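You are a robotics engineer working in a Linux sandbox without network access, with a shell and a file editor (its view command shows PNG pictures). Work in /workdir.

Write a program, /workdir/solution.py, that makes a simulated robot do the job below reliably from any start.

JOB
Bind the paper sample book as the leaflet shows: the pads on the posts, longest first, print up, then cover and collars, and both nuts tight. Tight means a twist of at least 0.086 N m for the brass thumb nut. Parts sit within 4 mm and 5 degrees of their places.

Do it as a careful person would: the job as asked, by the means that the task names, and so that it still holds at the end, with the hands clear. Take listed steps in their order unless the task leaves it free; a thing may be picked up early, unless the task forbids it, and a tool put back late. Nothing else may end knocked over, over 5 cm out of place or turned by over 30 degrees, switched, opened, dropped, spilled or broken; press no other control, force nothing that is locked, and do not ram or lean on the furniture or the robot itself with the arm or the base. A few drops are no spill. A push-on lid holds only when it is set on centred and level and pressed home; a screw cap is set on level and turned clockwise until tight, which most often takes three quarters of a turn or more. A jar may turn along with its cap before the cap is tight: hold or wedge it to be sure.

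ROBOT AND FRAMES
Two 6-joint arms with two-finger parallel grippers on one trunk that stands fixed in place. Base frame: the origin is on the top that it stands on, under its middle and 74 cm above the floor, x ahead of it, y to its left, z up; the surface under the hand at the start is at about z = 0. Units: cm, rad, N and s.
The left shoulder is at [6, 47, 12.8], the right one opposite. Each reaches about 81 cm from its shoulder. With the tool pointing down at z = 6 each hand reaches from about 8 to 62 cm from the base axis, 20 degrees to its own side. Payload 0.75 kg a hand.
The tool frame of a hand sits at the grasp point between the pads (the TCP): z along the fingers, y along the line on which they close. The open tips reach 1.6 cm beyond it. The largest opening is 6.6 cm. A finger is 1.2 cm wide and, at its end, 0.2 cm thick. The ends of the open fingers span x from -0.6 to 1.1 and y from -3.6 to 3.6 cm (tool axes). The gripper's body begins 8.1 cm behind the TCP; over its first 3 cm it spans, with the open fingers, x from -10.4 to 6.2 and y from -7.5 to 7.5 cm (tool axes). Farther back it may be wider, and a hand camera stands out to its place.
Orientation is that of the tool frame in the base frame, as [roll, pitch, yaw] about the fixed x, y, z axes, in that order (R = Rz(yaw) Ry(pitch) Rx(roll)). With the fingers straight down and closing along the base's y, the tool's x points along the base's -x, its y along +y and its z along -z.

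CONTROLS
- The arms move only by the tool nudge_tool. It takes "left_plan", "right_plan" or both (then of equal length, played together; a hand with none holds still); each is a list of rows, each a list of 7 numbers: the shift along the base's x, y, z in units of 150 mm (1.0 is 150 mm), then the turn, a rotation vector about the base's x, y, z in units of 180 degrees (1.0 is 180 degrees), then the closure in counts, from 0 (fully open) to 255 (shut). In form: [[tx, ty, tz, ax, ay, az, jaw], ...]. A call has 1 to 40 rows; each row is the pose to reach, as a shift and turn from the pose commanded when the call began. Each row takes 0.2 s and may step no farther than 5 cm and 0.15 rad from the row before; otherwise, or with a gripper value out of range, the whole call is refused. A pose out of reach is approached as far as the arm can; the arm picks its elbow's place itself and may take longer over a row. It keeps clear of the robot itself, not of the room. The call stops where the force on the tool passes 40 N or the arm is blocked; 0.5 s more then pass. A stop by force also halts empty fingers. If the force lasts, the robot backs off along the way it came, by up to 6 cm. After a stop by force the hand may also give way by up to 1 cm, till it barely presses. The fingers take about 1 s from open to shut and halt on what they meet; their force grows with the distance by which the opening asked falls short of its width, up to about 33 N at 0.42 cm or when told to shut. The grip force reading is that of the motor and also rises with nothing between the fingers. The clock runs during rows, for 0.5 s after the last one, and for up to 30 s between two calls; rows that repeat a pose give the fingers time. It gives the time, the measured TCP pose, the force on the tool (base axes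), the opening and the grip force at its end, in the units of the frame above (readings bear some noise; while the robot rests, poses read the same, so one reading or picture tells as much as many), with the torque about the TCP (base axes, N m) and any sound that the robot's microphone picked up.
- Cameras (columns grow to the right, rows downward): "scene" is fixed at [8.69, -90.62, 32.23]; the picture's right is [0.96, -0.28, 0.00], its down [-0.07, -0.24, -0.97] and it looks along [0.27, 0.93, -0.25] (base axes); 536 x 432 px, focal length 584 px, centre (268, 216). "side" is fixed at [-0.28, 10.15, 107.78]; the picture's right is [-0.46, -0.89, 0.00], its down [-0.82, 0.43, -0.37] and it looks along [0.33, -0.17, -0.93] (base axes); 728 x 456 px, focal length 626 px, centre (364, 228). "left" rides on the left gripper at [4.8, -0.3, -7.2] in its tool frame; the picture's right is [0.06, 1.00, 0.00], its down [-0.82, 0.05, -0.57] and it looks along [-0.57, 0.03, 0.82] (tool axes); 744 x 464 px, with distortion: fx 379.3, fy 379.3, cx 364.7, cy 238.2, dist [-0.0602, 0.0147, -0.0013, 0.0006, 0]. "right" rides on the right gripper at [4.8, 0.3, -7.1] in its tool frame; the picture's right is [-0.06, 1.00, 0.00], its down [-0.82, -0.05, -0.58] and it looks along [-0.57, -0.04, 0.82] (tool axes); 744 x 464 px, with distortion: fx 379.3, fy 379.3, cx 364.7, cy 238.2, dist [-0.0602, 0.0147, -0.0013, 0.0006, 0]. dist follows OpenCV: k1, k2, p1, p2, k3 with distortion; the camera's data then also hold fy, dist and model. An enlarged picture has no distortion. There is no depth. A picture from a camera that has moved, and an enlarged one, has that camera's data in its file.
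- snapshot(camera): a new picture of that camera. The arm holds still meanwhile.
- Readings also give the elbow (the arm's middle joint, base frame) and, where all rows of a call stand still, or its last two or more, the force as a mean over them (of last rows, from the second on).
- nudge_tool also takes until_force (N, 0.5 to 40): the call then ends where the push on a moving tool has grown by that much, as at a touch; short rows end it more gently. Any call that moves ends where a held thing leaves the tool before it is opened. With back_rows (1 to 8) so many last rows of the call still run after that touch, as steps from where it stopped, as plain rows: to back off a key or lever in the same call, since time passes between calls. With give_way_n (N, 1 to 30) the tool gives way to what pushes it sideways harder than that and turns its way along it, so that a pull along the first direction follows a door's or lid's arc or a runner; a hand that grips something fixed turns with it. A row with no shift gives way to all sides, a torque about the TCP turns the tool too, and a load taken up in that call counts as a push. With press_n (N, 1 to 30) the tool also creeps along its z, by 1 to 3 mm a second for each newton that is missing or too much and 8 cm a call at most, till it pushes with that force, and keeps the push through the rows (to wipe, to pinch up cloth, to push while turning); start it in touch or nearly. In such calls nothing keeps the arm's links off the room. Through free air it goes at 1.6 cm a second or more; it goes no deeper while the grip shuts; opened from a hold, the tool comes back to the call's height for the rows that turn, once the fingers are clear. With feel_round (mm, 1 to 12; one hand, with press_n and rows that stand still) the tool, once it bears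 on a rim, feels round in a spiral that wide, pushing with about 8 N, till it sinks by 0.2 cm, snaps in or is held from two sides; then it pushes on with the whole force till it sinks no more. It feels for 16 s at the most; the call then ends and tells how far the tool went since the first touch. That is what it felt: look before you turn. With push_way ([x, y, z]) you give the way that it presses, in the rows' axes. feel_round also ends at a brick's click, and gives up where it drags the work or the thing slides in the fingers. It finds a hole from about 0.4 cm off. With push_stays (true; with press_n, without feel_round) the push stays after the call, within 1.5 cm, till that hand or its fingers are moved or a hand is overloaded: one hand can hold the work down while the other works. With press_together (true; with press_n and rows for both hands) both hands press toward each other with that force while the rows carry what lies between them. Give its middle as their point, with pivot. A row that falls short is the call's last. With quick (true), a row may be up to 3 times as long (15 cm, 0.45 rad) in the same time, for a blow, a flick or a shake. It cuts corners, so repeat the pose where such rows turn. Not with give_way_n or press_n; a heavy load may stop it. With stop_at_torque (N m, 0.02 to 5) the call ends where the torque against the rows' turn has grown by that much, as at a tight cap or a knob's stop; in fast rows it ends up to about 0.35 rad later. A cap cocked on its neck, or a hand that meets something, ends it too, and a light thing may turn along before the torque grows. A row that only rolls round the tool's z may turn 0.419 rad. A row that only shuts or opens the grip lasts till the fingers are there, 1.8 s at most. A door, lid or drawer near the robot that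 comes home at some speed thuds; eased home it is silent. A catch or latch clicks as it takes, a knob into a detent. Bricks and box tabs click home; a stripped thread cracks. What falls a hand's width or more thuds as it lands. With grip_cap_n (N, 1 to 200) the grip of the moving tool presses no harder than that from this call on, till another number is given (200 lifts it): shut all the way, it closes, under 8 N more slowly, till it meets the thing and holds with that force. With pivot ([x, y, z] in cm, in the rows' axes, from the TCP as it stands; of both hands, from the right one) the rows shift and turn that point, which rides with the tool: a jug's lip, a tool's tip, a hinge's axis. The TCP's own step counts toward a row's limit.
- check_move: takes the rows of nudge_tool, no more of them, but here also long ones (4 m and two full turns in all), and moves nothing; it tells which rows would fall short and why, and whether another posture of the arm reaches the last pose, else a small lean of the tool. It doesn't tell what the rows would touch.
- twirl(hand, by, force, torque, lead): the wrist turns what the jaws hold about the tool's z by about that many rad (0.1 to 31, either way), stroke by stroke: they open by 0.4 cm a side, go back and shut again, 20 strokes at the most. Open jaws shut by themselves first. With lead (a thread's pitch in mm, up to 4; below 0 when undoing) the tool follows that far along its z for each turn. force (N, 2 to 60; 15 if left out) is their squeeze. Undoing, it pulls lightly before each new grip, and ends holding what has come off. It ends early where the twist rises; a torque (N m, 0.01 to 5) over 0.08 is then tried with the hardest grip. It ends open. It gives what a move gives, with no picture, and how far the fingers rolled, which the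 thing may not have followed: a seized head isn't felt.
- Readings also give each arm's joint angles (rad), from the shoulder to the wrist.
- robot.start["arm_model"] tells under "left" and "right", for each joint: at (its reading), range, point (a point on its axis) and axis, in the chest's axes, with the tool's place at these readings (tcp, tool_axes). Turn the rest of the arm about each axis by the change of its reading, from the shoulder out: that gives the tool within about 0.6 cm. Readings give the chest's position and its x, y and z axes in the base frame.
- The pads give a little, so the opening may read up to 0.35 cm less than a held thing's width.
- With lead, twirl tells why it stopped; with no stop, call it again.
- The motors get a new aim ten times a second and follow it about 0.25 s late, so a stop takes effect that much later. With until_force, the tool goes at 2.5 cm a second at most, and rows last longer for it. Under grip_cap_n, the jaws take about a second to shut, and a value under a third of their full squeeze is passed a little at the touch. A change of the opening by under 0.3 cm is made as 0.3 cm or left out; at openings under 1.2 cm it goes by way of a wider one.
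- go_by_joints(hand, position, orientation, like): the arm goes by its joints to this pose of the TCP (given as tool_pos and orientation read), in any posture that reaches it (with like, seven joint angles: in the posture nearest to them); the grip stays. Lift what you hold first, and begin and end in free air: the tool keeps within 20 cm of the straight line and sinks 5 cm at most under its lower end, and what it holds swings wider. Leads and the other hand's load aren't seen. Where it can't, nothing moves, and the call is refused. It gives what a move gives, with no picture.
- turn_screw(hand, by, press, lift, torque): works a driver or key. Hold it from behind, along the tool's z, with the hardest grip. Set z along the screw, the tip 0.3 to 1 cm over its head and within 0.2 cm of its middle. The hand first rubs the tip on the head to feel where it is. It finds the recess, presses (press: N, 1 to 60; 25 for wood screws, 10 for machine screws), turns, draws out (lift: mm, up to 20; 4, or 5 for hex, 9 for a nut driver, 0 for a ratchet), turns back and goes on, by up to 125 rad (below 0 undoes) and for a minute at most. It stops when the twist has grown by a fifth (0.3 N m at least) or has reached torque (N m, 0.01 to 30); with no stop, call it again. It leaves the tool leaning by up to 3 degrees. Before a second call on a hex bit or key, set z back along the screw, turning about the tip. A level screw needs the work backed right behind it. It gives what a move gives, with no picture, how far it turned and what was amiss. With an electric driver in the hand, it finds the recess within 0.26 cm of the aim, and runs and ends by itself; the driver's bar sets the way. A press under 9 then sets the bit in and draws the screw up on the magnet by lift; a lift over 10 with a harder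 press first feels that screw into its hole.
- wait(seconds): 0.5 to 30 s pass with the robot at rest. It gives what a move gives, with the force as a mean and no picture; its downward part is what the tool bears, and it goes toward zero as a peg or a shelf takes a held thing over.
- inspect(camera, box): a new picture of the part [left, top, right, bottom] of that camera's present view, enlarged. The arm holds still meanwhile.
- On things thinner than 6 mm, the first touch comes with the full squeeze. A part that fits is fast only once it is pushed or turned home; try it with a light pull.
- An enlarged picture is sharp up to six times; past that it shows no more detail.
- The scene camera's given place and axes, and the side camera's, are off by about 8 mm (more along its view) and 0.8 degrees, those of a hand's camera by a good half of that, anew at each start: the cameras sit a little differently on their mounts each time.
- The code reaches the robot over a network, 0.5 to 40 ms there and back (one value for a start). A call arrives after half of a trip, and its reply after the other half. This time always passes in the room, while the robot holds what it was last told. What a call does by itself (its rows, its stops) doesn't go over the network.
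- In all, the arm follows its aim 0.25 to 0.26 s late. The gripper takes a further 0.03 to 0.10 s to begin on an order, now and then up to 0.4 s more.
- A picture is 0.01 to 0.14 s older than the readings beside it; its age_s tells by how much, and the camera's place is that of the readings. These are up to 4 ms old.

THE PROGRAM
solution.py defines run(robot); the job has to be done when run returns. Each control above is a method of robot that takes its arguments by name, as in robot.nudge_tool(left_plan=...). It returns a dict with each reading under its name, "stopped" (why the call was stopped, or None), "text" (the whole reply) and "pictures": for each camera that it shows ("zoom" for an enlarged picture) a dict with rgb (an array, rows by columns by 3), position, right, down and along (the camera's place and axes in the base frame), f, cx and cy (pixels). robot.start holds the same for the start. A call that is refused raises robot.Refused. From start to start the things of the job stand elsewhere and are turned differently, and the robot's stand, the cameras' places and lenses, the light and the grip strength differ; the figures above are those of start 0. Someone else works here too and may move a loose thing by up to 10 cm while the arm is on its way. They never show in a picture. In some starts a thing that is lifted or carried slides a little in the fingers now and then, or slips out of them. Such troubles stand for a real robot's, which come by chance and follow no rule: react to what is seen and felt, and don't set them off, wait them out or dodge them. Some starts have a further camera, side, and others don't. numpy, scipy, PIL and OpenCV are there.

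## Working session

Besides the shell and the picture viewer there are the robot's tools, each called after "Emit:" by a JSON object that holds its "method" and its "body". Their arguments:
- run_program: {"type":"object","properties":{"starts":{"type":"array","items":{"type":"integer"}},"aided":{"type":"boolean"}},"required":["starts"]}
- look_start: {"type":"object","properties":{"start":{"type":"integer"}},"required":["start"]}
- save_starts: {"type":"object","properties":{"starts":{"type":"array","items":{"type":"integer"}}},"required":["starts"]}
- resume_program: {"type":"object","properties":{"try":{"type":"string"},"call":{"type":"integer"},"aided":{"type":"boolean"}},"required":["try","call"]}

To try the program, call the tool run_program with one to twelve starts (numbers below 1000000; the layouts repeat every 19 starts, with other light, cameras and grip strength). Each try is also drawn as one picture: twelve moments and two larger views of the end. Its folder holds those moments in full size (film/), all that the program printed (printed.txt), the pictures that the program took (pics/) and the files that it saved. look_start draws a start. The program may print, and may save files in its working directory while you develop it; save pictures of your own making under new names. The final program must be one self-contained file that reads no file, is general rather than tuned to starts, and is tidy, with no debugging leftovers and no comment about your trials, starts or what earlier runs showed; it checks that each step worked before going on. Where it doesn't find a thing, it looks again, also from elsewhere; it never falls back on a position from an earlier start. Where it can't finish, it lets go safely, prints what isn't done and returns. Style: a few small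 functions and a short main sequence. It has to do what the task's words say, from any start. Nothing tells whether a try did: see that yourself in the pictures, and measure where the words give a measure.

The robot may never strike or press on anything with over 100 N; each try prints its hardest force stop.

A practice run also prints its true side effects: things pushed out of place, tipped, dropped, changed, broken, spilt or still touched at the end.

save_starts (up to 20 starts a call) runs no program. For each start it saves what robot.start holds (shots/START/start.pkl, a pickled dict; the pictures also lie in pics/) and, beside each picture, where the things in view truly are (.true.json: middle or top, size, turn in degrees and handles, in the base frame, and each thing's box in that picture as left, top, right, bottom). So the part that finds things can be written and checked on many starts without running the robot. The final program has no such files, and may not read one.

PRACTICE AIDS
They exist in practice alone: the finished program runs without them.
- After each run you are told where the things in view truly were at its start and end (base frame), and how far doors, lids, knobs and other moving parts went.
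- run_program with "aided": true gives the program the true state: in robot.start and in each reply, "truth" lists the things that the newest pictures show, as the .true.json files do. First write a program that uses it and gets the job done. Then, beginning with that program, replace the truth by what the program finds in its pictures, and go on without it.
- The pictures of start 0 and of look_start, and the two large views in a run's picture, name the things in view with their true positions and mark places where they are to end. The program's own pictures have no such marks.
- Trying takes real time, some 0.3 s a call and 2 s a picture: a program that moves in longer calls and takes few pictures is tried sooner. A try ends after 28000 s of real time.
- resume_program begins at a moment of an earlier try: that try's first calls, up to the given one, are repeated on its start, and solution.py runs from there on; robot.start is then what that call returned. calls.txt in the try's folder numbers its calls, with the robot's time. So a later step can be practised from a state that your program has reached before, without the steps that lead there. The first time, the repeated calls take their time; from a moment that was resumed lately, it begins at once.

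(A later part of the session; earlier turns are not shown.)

```bash
cd /workdir && cat src/f_parts.py src/g_plan.py
```

```text
# ---------------------------------------------------------------- the parts

TILTS = np.radians([0, 12, 24, -12, -24])


def pinch(tilt, depth):
    """A grasp about the origin in which the lowest corner of the fingertips is so far below it."""
    across = max(1.2 * np.sin(tilt), 0)
    corner = max((0.95 - across) * np.sin(tilt), -0.4 * np.sin(tilt))
    return pose((0, 0, corner - depth)) @ pointing(tilt) @ pose((-across, 0, -TIP))


def search_widths(view, guess, widths):
    """Widths in cm as pixels at a thing's distance."""
    return np.int32(np.maximum(view.f / norm(guess[:3, 3] - view.camera[:3, 3]) * np.array(widths), 3))


def locate(part, view, guess, held=False):
    """The fit of a part at a guess, or else the best one near it."""
    fits = []
    for x, y in [(0, 0), (1, 0), (-1, 0), (0, 1), (0, -1), (1, 1), (1, -1), (-1, 1), (-1, -1)]:
        fit = part.fit(view, pose(np.array([x, y, 0]) * (0.35 if part.is_round else 1)) @ guess, held)
        if fit and fit.share > 0.75:
            return fit
        fits += [fit] if fit else []
    return max(fits, key=lambda fit: fit.share, default=None)


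class Part:
    """A thing that goes onto the posts, at one of its seats on the board.

    Each kind tells its width in the grip, the jaws' opening and the zoom for it, how far its foot
    lies under its frame, points round that foot, tops to press on, the middle one first, and its
    entry: how far down the posts it has to be to count as threaded.
    """

    def __init__(self, seats):
        self.seats, self.misses = seats, 0
        self.place = self.grasp = self.seat = None      # where it lies, how it was taken, where it was threaded


class Sheet(Part):
    """A pad or the cover. It is gripped by its long edges, just behind the holes."""

    width, jaw, zoom, entry, upright, is_round = 2 * HALF_WIDTH, OPEN, 1, 0.35, True, False

    def __init__(self, name, seats):
        super().__init__(seats)
        self.name = name
        self.length, self.foot, self.colour = SHEETS[name]
        self.tops = [(HOLE_END - back, 0, 0) for back in (self.length / 2, 2, self.length - 2)]
        self.points = np.array([(x, y, -self.foot) for x in HOLE_END - np.linspace(0, self.length, 13)
                                for y in (-HALF_WIDTH, 0, HALF_WIDTH)])

    def alike(self, frames):
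        """These poses, and all that come to the same."""
        return np.array(frames)

    def handle(self):
        """The frame to grip it by: a higher one where the fingers might also catch a pad under it."""
        return self.place @ pose((0, 0, 0.28 * (self.place[2, 3] > REST_TOP + 0.85 or self.place[2, 2] < 0.995)))

    def ways(self):
        """The tool's pose on the part as it is taken and as it is left, and whether that suits the posts."""
        stands = [level(-2, 0, 0), level(-2, 0, 0, np.pi), level(HOLE_END + 1.5 - self.length, 0, 0)]
        grasps = [(stand @ pinch(tilt, self.foot + 0.05), stand is stands[0]) for stand in stands for tilt in TILTS]
        return [(grasp, grasp, suits) for grasp, suits in grasps]

    def stand_off(self, eye):
        """How far off its way onto the posts it lets an eye, given in its frame, see their tips."""
        return np.array([-HOLE_END - 3 * (HOLE_END - eye[0]) / eye[2], 0, 0.6])

    def find(self, bench, sure=False):
        """Where it was last seen. With sure, only a clear sighting counts."""
        return bench.places.pop(self.name, None) if sure else search_sheet(bench.views, self.name)

    def fit(self, view, guess, held=False):
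        colour = view.colour(apply(guess, [(x, y, 0) for x in np.linspace(-2, 0.5, 6) for y in np.linspace(-1, 1, 6)]))
        fit = Fit(view, sheet_parts(self.name, like(colour, (0.1, 0.1, 0.2))), guess, [1, 1, 1, 0.04, 0.08, 0.1],
                  search_widths(view, guess, [0.8, 0.4, 0.2, 0.1, 0.05, 0]), not held)
        pinned = fit.hits[NEAR_END].sum() + fit.hits[HOLES].sum() > 12
        middle = view.tone(view.sample(view.pixels(apply(fit.pose, self.points[4:-3:3] * (1, 1, 0)))[None]))
        known = held or like(self.colour, (0.09, 0.1, 0.5))(middle).max() > 0.1
        return fit if known and pinned and fit.share > (0.6 if held else 0.66) else None

    def examine(self, view):
        """Its fit anywhere in a picture."""
        return find_sheet(view, self.name, heading(self.place))


class Round(Part):
    """A collar or a nut. Its frame is level and lies at its middle."""

    width, jaw, zoom, upright, is_round = 1.5, 150, 3, True, True

    def __init__(self, seats):
        super().__init__(seats)
        self.tops = [(0, 0, self.foot)]
        self.points = arc((0, 0, -self.foot), 0.75, 0, 2 * np.pi, 8)[:, 0]

    def alike(self, frames):
        return np.array([frame @ level(0, 0, 0, yaw) for frame in frames for yaw in TURNS])

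    def handle(self):
        return self.place

    def stand_off(self, eye):
        return np.array([1, 0, 1.6])

    @classmethod
    def peaks(cls, views):
        """Score, x and y of the spots of this part's metal that stand by themselves, the best first."""
        x, y = CELL * np.mgrid[-8:9, -8:9]
        radius, angle = np.hypot(x, y), np.arctan2(y, x)
        masks = [radius < 0.7] + [(abs(radius - cls.halo) < 0.25) & (np.cos(angle - way) > 0.9) for way in TURNS[::3]]
        metal = mosaic(views, 1.5 * cls.foot, cls.metal)
        middle, *around = (cv2.filter2D(metal, -1, mask / mask.sum()) for mask in masks)
        score = middle - np.sort(around, 0)[-2]
        tops = (score == cv2.dilate(score, np.ones((7, 7)))) & (score > 0.3)
        tops &= (GRID[..., 0] > 0) & (abs(GRID[..., 1]) < 66)
        return sorted(np.c_[score[tops], GRID[tops]].tolist(), reverse=True)

    def find(self, bench, sure=False):
        leads = bench.leads[type(self)]
        if leads and leads[0][0] > 0.58 * sure:
            bench.tried.append(leads.pop(0)[1:])
            return level(*bench.tried[-1], self.foot)

    def fit_outline(self, view, parts, guess, held, yaw=0, fingers=True):
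        lean = 0.03 if held else 1e-3
        return Fit(view, parts, guess, [0.5, 0.5, 0.5, lean, lean, yaw + 1e-3],
                   search_widths(view, guess, [0.4, 0.25, 0.15, 0.08, 0.04, 0]), fingers)

    def examine(self, view, fit_at=None):
        for _, x, y in self.peaks([view])[:3]:
            fit = (fit_at or self.fit)(view, level(x, y, self.foot, heading(self.place)))
            if fit:
                return fit


class Collar(Round):
    name, foot, entry, halo, metal = "collar", 0.3, 0.35, 1.25, staticmethod(steel)

    def ways(self):
        return [(pinch(tilt, self.foot), pinch(tilt, self.foot), True) for tilt in TILTS]

    def fit(self, view, guess, held=False):
        ring = np.vstack([arc(self.tops[0], 0.75, 0, 2 * np.pi, 48), arc(self.tops[0], 0.28, 2 * np.pi, 0, 24)])
        inside = like(view.colour(apply(guess, turned([(0.5, self.foot)]))), (0.05, 0.06, 0.2))
        fit = self.fit_outline(view, lambda eye: [(ring, inside)], guess, held, 0, not held)
        return fit if fit.share > 0.6 - 0.15 * held and fit.hits[:48].sum() > 20 else None

    classify = fit


class Nut(Round):
    """Lying on its side, its open end points along its frame's x."""

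    name, foot, entry, halo, metal = "nut", 0.6, 0.13, 1.55, staticmethod(brass)
    HULL = turned([(0.685, 0.6), (0.765, 0.52), (0.765, -0.35), (0.715, -0.4), (0.575, -0.6)])
    tipped = 0      # quarter turns from upright

    @property
    def upright(self):
        return self.tipped == 0

    def ways(self):
        if self.upright:
            return [(pinch(tilt, self.foot), pinch(tilt, self.foot), tilt == 0) for tilt in TILTS]
        forward, back = (pointing(tilt) @ pose((-0.35, 0, 0.3 - TIP)) for tilt in np.radians([40, -30]))
        return [(forward, back, False), (level(0, 0, 0, np.pi) @ back, forward, False)]

    def fit(self, view, guess, held=False):
        points = self.HULL @ turn((0, self.tipped * np.pi / 2, 0))
        around = view.colour(apply(guess, silhouette(apply(inv(guess), view.camera[:3, 3]), 1.4 * points)[:, 0]))
        inside, yaw = warmer(max(around[0] - around[1], -0.02)), 0.3 * (self.tipped == 1)
        fit = self.fit_outline(view, lambda eye: [(silhouette(eye, points), inside)], guess, held, yaw)
        return fit if fit.share > 0.55 else None

    def alike(self, frames):
        return np.array(frames) if self.tipped == 1 else super().alike(frames)

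    def classify(self, view, guess):
        """Tell from above how the nut lies: by its outline, and by whether its top is smooth or shows the bore."""
        trials = []
        for self.tipped, yaw in [(0, 0), (2, 0)] + [(1, yaw) for yaw in TURNS[::2]]:
            fit = self.fit(view, guess @ level(0, 0, 0, yaw))
            trials += [(fit.share, self.tipped, fit)] if fit and fit.share > 0.8 else []
        _, self.tipped, fit = max(trials, key=lambda trial: trial[0], default=(0, 0, None))
        if fit and self.tipped != 1:
            face = np.dstack([*np.mgrid[-16:17, -16:17] / 40, np.full((33, 33), self.foot)])
            bright = view.tone(view.sample(view.pixels(apply(fit.pose, face))))[..., 2]
            detail = cv2.GaussianBlur(bright, (0, 0), 1) - cv2.GaussianBlur(bright, (0, 0), 3)
            self.tipped = 2 * (detail.std() > 0.013)
        return fit


# ---------------------------------------------------------------- planning

class Bench:
    """The arms, and what they have seen of the table."""

    def __init__(self, arms):
        self.arms = arms
        self.places, views = survey(arms)
        self.board, self.height = self.places["board"], 0
        self.bare = [-POST_Y, POST_Y]                           # the posts without a nut
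        self.shifts = [0, 1.5, -1.5, 0.8]                       # where to sight them from, the best first
        self.leads, self.tried = {Collar: [], Nut: []}, []      # spots that look like small parts
        self.busy = None                                        # the arm that was last at the posts
        self.rounds, self.mishaps, self.chance = 0, 0, np.random.default_rng(0)
        for arm in arms:
            arm.board = self.board
        self.take(views)

    def take(self, views):
        """Map the table anew from these pictures."""
        self.views = views
        self.table = Table(views, self.board, [arm.points[0] for arm in self.arms])
        self.table.pile_up(self.height)
        for kind, old in self.leads.items():
            new = [[score - 0.25 * sum(dist(place, other) < 1.5 for other in self.tried), *place]
                   for score, *place in kind.peaks(views) if self.table.near[cells(np.array(place))] <= BOARD_TOP]
            kept = [lead for lead in old if all(dist(lead[1:], other[1:]) > 1.5 for other in new)]
            old[:] = sorted(new + kept, reverse=True)

    def look_again(self):
        """Look over the table anew, each time from other places."""
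        self.rounds += 1
        self.take(look_round(self.arms, SHIFTS[self.rounds % len(SHIFTS)]))

    def varied(self, costs):
        """Costs with the more chance in them, the more often the present part has given trouble."""
        return np.clip(self.mishaps - 1, 0, 4) * self.chance.random(np.shape(costs)) + costs

    def easiest(self, tools, cost):
        """The arm, and the one of these poses of its tool, that cost least."""
        costs = self.varied([cost(arm) for arm in self.arms]).reshape(len(self.arms), -1)
        check(np.isfinite(costs.min()), "no hand can get at it")
        arm, tool = np.unravel_index(costs.argmin(), costs.shape)
        return self.arms[arm], tools.reshape(-1, 4, 4)[tool]


def effort(table, arm, tools, opening, room):
    """The cost of poses of the tool down at the table."""
    return arm.strain(raised(tools, 1.6)) + 2 * norm(tools[..., :2, 2], axis=-1) + table.risk(tools, opening, room)


def free_spots(table, part):
    """Poses of a part on the bare table, by place and yaw, and how cramped they are."""
    room = table.room()
    places = [level(x, y, part.foot) for x in range(8, 48) for y in range(-36, 37)
              if room[cells(np.array([x, y]))] > 2 and (x + y) % 2 == 0 and (abs(y) < 12 or x % 4 == y % 4 == 0)]
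    spots = np.array(places)[:, None] @ np.array([level(0, 0, 0, yaw) for yaw in TURNS])
    least = room[cells(spread(spots, part.points))].min(-1)
    by_pole = ramp(norm(spread(spots, part.points)[..., :2], axis=-1).max(-1), 20, 14)
    return spots, np.where(least > 0.8, 2 * ramp(least, 3 + part.is_round, 0.8) + 2 * by_pole, np.inf)


def way_out(table, part):
    """The shift along the table that takes a part farthest from other things without running into them."""
    shifts = np.array([turn((0, 0, way)) @ (length, 0, 0) for way in TURNS for length in (4, 7)])
    paths = apply(part.place, part.points) + np.multiply.outer(np.linspace(0.2, 1, 5), shifts)[:, :, None]
    room, tall = table.room(part)[cells(paths)], table.tall[cells(paths)]
    bumps = (room == 0) & (tall == 0) | (tall > paths[..., 2] + 0.6)
    slope = shifts @ part.place[:3, 2] / norm(shifts, axis=1)
    cost = 4 * bumps.mean((0, 2)) + ramp(room[-1], 3, 0).mean(1) + 6 * slope ** 2 + 0.02 * norm(shifts, axis=1)
    return shifts[cost.argmin()]


def plan(bench, part):
    """Choose an arm, a grasp and where the part goes: to a seat, or else to a spot on its way there.

    Returns the arm, the part's frame, the grasps for taking and leaving it, the target and whether
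    that is a seat, or None if no hand gets round the part.
    """
    table, ways = bench.table, [(arm, *way) for arm in bench.arms for way in part.ways()]
    sources, targets = part.alike([part.handle()]), bench.board @ part.alike(part.seats)
    room, opening = table.room(part), part.width + 1.2
    taking = bench.varied([effort(table, arm, sources @ first, opening, room) + (0 if suits or part.is_round else 4)
                           for arm, first, _, suits in ways])
    over = raised(targets, POST_HEIGHT + BOARD_TOP + part.foot + 0.4 - targets[0, 2, 3])
    leaving = np.array([arm.strain(over @ last) + heading(targets) ** 2 + (0 if suits else np.inf)
                        for arm, _, last, suits in ways])
    direct = (taking.min(1) + leaving.min(1)).min() < taking.min() + 5
    if not direct:
        (targets, cramped), room = free_spots(table, part), table.room()
        useful = np.isfinite(leaving.min(1)) | (taking.min(1) < taking.min() + 2)
        there = np.array([effort(table, arm, targets @ last, opening, room) if use else cramped + np.inf
                          for (arm, _, last, _), use in zip(ways, useful)])
        if part.upright:
            onward = (there + leaving.min(1)[:, None, None]).min(0)
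            onward = onward.min(1, keepdims=True) if part.is_round else onward
        else:
            onward = np.roll(there, len(TURNS) // 2, 2)
        leaving, targets = (there + onward + cramped).reshape(len(ways), -1), targets.reshape(-1, 4, 4)
    total = taking.min(1) + leaving.min(1)
    best = total.argmin()
    if np.isfinite(total[best]):
        arm, first, last, _ = ways[best]
        return arm, sources[taking[best].argmin()], first, last, targets[leaving[best].argmin()], direct
```

```bash
cd /workdir && cat src/h_handle.py src/i_main.py
```

```text
# ---------------------------------------------------------------- handling

HEADROOM = 0.6                  # under a part while it is lined up over the posts
STROKE, TIGHT = 2.7, 0.105      # half a stroke of the wrist; the twist read at a tight nut, in N m
BOWS = [(0, 0), (8, 0), (-8, 0), (10, 10), (10, -10), (16, 0), (0, 14), (0, -14)]


def travel(bench, arm, goal, load=np.zeros((0, 3))):
    """Go to a pose, high enough for the hand and the points of its load to pass over everything."""
    for other in bench.arms:
        if other is not arm:
            park(other)
    points, end = np.vstack([hand_points(arm.opening), load]), arm.posture(goal)
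    needs = {bow: bench.table.clear_height(np.array([arm.true(q)[0] for q in arm.course(end, 16, bow)]), points)
             for bow in BOWS}
    bow = min(needs, key=lambda bow: max(needs[bow], 14) + 4 * (norm(bow) > 10))
    height = min(needs[bow], 20)
    if arm.tool[2, 3] < height - 0.5:
        arm.move(raised(arm.tool, height - arm.tool[2, 3]))
    arm.move(raised(goal, max(height - goal[2, 3], 0)), bow=bow)
    if goal[2, 3] < height:
        arm.move(goal)


def carry(bench, arm, part, place):
    travel(bench, arm, place @ inv(arm.held), apply(arm.held, part.points))


def measure_hold(arm, part, view=None):
    """See how the part sits in the fingers now, if a picture tells."""
    check(arm.opening > part.width - 0.35, "it has slipped out of the fingers")
    view = view or arm.look(apply(arm.tool, arm.held[:3, 3]), part.zoom)
    fit = locate(part, view, view.tool @ arm.held, True)
    if fit:
        arm.held = inv(view.tool) @ fit.pose
    return fit


def tools_on(point, depth=0):
    """Poses of the tool with its tips at a point, by yaw and tilt."""
    return np.array([[level(*point, yaw) @ pinch(tilt, depth) for tilt in TILTS] for yaw in TURNS])


def size_up(bench, part):
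    """Look at a small part from as straight above as a hand can get."""
    tools = tools_on(part.place[:3, 3]) @ pose((0, 0, -9))
    cost = bench.table.risk(tools, 3, bench.table.room()) + 3 * abs(TILTS + 0.2)
    arm, tool = bench.easiest(tools, lambda arm: cost + arm.strain(tools))
    travel(bench, arm, tool)
    fit = part.examine(arm.look(part.place[:3, 3], part.zoom), part.classify)
    check(fit, "it is not where it was seen")
    part.place = fit.pose


def drag(bench, part):
    """Slide a part that no hand gets round out into the open, with the fingertips pressed on its top."""
    table, up, shift = bench.table, part.place[:3, 2], way_out(bench.table, part)
    tools, room = part.place @ np.array([tools_on(top) for top in part.tops]), table.room(part)
    ends, off_middle = (tools, pose(shift) @ tools), 8 * np.sign(np.arange(len(tools)))[:, None, None]
    arm, tool = bench.easiest(tools, lambda arm: sum(effort(table, arm, end, 0, room) for end in ends) + off_middle)
    travel(bench, arm, raised(tool, 4, up))
    arm.grip(SHUT)
    arm.lower(raised(tool, -0.3, up), up)
    arm.wipe(shift)
    arm.move(raised(arm.tool, 4), 1.5)
    arm.grip(part.jaw)
    part.place, part.misses = None, 0


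def pick(bench, arm, part, source, grasp):
    """Take a part, unless it turns out to lie otherwise than planned for."""
    part.place, part.misses = source, part.misses + 1
    travel(bench, arm, source @ grasp @ pose((0, 0, -9)))
    arm.grip(part.jaw)
    view = arm.look(source[:3, 3], part.zoom)
    fit = locate(part, view, source) or part.examine(view)
    if fit and norm(gap(source, fit.pose) * [1, 1, 1, 5, 5, 5]) > 2.5:
        part.place = fit.pose
        return False
    if fit:
        arm.move(raised(fit.pose @ grasp, 2, fit.pose[:3, 2]))
        view = arm.look(fit.pose[:3, 3], part.zoom)
        fit = locate(part, view, fit.pose) if view.covers(fit.pose, 20) else fit
    check(fit, "it is not where it was seen")
    part.place = fit.pose
    arm.lower(part.handle() @ grasp, part.place[:3, 2])
    arm.grip(SHUT)
    check(0 < part.width - arm.opening < 0.35, "the fingers missed it")
    arm.held = inv(arm.tool) @ part.place
    arm.held[1, 3] = 0
    part.place, part.grasp, part.misses = None, inv(arm.held), 0
    arm.move(raised(arm.tool, 4), 1.5)
    measure_hold(arm, part)
    return True


def let_go(arm, part):
    arm.held = None
    arm.grip(part.jaw)
    arm.move(raised(arm.tool, 3), 1.5)


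def put_down(bench, arm, part, spot, grasp):
    travel(bench, arm, raised(spot @ grasp, 2), apply(arm.held, part.points))
    check(arm.opening > part.width - 0.35, "it has slipped out of the fingers")
    arm.held, part.place = None, spot
    arm.lower(raised(spot @ grasp, 0.1))
    let_go(arm, part)


def find_posts(view, board, sides):
    """The fit of the board, if the tips of these posts are all in sight. One alone tells nothing of its height."""
    doubt = [0.3, 0.3, 0.3, 1e-4, 1e-4, 0.01] if len(sides) > 1 else [0.3, 0.3, 0.02, 1e-4, 1e-4, 1e-4]
    fit = Fit(view, lambda eye: [(post_outline(eye, y, 0.8), brass) for y in sides], board, doubt, (20, 12, 6, 4, 3))
    return fit if all(fit.hits[fit.points[:, 1] * y > 0].mean() > 0.65 for y in sides) else None


def sight_posts(bench, arm, part, above):
    """Hold the part beside its way onto the posts, and see both in one picture."""
    for _ in range(5):
        aside = part.stand_off(arm.camera(inv(arm.held))[:3, 3]) + (0, bench.shifts[0], 0)
        carry(bench, arm, part, arm.board @ above @ pose(aside))
        view = arm.look(apply(arm.board @ above, 0.6 * aside), 2)
        posts = find_posts(view, arm.board, bench.bare) or part.is_round and find_posts(view, arm.board, [above[1, 3]])
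        if measure_hold(arm, part, view) and posts:
            return posts.pose
        bench.shifts.append(bench.shifts.pop(0))
    raise Mishap("it cannot be lined up with the posts")


def thread(bench, arm, part, seat):
    """Feed the held part onto the tips of the posts."""
    above = raised(seat, POST_HEIGHT + part.foot + HEADROOM - seat[2, 3])
    for _ in range(4):
        arm.board = sight_posts(bench, arm, part, above)
        check(norm(gap(inv(part.grasp), arm.held)[3:]) < 0.35, "it has turned in the fingers")
        start = arm.board @ above
        tips, part.seat = start[2, 3] - HEADROOM, seat
        arm.hover(start @ inv(arm.held), 1.5)
        arm.sink(arm.held, start[2, 3])
        arm.settle(arm.held, start)
        arm.sink(arm.held, tips - 2 * part.entry - 0.15)
        measure_hold(arm, part)
        if (arm.tool @ arm.held)[2, 3] < tips - part.entry:
            return
        arm.grip(SHUT)
        arm.hover(arm.tool, 2)
        bench.shifts.append(bench.shifts.pop(0))
    raise Mishap("it does not go onto the posts")


def leave_on_posts(arm, part):
    """Slide a part down the posts, or start a nut on its thread, and let go."""
    goal, arm.held = raised(arm.board @ part.seat @ inv(arm.held), 0.15), None
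    if isinstance(part, Nut):
        arm.roll(-STROKE, stop_at_torque=0.1)
    else:
        arm.press(goal)
    let_go(arm, part)


def straddle(arm, place):
    """Bring the open fingers round a nut on its post, unless they are there."""
    grasp = pinch(0, 0.3)
    for _ in range(3):
        goal = level(*place[:3, 3], heading(arm.tool @ inv(grasp)))
        if norm(gap(arm.tool @ inv(grasp), goal)[:3]) < 0.33:
            break
        arm.hover(goal @ grasp, 1.3)
        arm.settle(inv(grasp), goal)
        arm.sink(inv(grasp), goal[2, 3])
        arm.grip(arm.jaw)


def tighten(arm, nut, place):
    """Turn a nut that stands on its post clockwise, stroke by stroke, till it has resisted three grips."""
    arm.move(raised(level(*place[:3, 3]) @ pinch(0, 0.3), 2))
    resisted = 0
    for _ in range(18):
        arm.roll(STROKE)
        straddle(arm, place)
        arm.grip(SHUT, relax=False)
        check(abs(arm.opening - nut.width) < 0.3, "the fingers missed it")
        resisted += arm.roll(-STROKE, stop_at_torque=0.09) and arm.twist() > TIGHT
        if resisted == 3:
            return let_go(arm, nut)
        arm.grip(nut.jaw, relax=False)
        fit = locate(nut, arm.look(place[:3, 3], nut.zoom), place)
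        place = raised(place, fit.pose[2, 3] - place[2, 3] if fit else -0.05)
    raise Mishap("it does not get tight")


# ---------------------------------------------------------------- the job

def fetch(bench, part):
    """Bring a part from wherever it lies onto the posts, or else a stage nearer to them."""
    if part.place is None:
        part.place = part.find(bench, sure=True)
    if part.place is None:
        bench.look_again()
        part.place = part.find(bench)
    check(part.place is not None, "it is nowhere to be seen")
    if part.is_round:
        size_up(bench, part)
    way, under_pole = plan(bench, part), norm(apply(part.place, part.points)[:, :2], axis=1).min() < POLE[0][0] - 1
    if way is None or under_pole or part.misses > 1 or abs(part.place[2, 1]) > 0.45:
        return drag(bench, part)
    arm, source, first, last, target, direct = way
    if not pick(bench, arm, part, source, first):
        return
    if direct:
        bench.busy = arm
        thread(bench, arm, part, inv(bench.board) @ target)
        leave_on_posts(arm, part)
    else:
        put_down(bench, arm, part, target, last @ inv(first) @ part.grasp)


def see_seated(bench, part, goal, play):
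    """The pose of a part on the posts, if one of two looks shows it at its goal, give or take some play in height."""
    for grasp, _, _ in part.ways()[1::-1]:
        travel(bench, bench.busy, raised(goal, 11.5 - goal[2, 3]) @ grasp @ pose((0, 0, -1)))
        fit = locate(part, bench.busy.look(goal[:3, 3], part.zoom), goal)
        if fit and norm(gap(goal, fit.pose)[:3] / (0.5, 0.5, play)) < 1:
            return raised(goal, fit.pose[2, 3] - goal[2, 3])
    part.seat = None
    raise Mishap("it is not at its place")


def secure(bench, part):
    """See that a part that was left on the posts is at its seat, and tighten it if it is a nut."""
    seat, is_nut = part.seat, isinstance(part, Nut)
    place = see_seated(bench, part, raised(bench.busy.board @ seat, 0.35 * is_nut), 0.8 if is_nut else 0.45)
    if is_nut:
        tighten(bench.busy, part, place)
        bench.bare = [y for y in bench.bare if y * seat[1, 3] < 0]
    part.seats.pop(np.argmin([norm((other - seat)[:3, 3]) for other in part.seats]))
    bench.height, bench.mishaps = seat[2, 3] + 0.1, 0
    bench.table.pile_up(bench.height)


def free_hands(bench, part):
    """After a mishap, put down what a hand holds, or else open it."""
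    for arm in bench.arms:
        if arm.held is not None and arm.opening > part.width - 0.35:
            (spots, cramped), part.seat = free_spots(bench.table, part), None
            cost = cramped + effort(bench.table, arm, spots @ part.grasp, part.width + 1.2, bench.table.room())
            put_down(bench, arm, part, spots.reshape(-1, 4, 4)[bench.varied(cost).argmin()], part.grasp)
        elif arm.jaw == SHUT:
            let_go(arm, part)


def install(bench, part):
    """Take a part as far towards its seat as can be done in one go. Tells whether it is there."""
    try:
        free_hands(bench, part)
        if part.seat is None:
            fetch(bench, part)
    except Exception:
        part.place = None
        bench.mishaps += 1
        raise
    if part.seat is not None:
        secure(bench, part)
        return True


def withdraw(arms, bench, parts):
    """Put down whatever is still held, and take both hands clear."""
    if bench and parts:
        free_hands(bench, parts[0])
    for arm in arms:
        park(arm)
    return True


def attempt(name, tries, step, *arguments):
    """Repeat a step till it reports success, and tell of its mishaps and of refused calls."""
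    for _ in range(tries):
        try:
            result = step(*arguments)
            if result:
                return result
        except Exception as mishap:
            print(f"{name}: {mishap}")


def leaflet():
    """The parts in their order."""
    parts = [Sheet(name, [pose((0, 0, top))]) for name, top in zip(SHEETS, STACK)]
    for kind, height in ((Collar, 0.3), (Nut, 1.2)):
        seats = [pose((0, y, STACK[-1] + height)) for y in (-POST_Y, POST_Y)]
        parts += [kind(seats), kind(seats)]
    return parts


def run(robot):
    arms, parts = [Arm(robot, side) for side in ("left", "right")], leaflet()
    bench = attempt("survey", 2, Bench, arms)
    while bench and parts and attempt(parts[0].name, 18, install, bench, parts[0]):
        parts.pop(0)
    attempt("hands", 3, withdraw, arms, bench, parts)
    print("Not done: " + ", ".join(part.name for part in parts) if parts else "The book is bound.")
```

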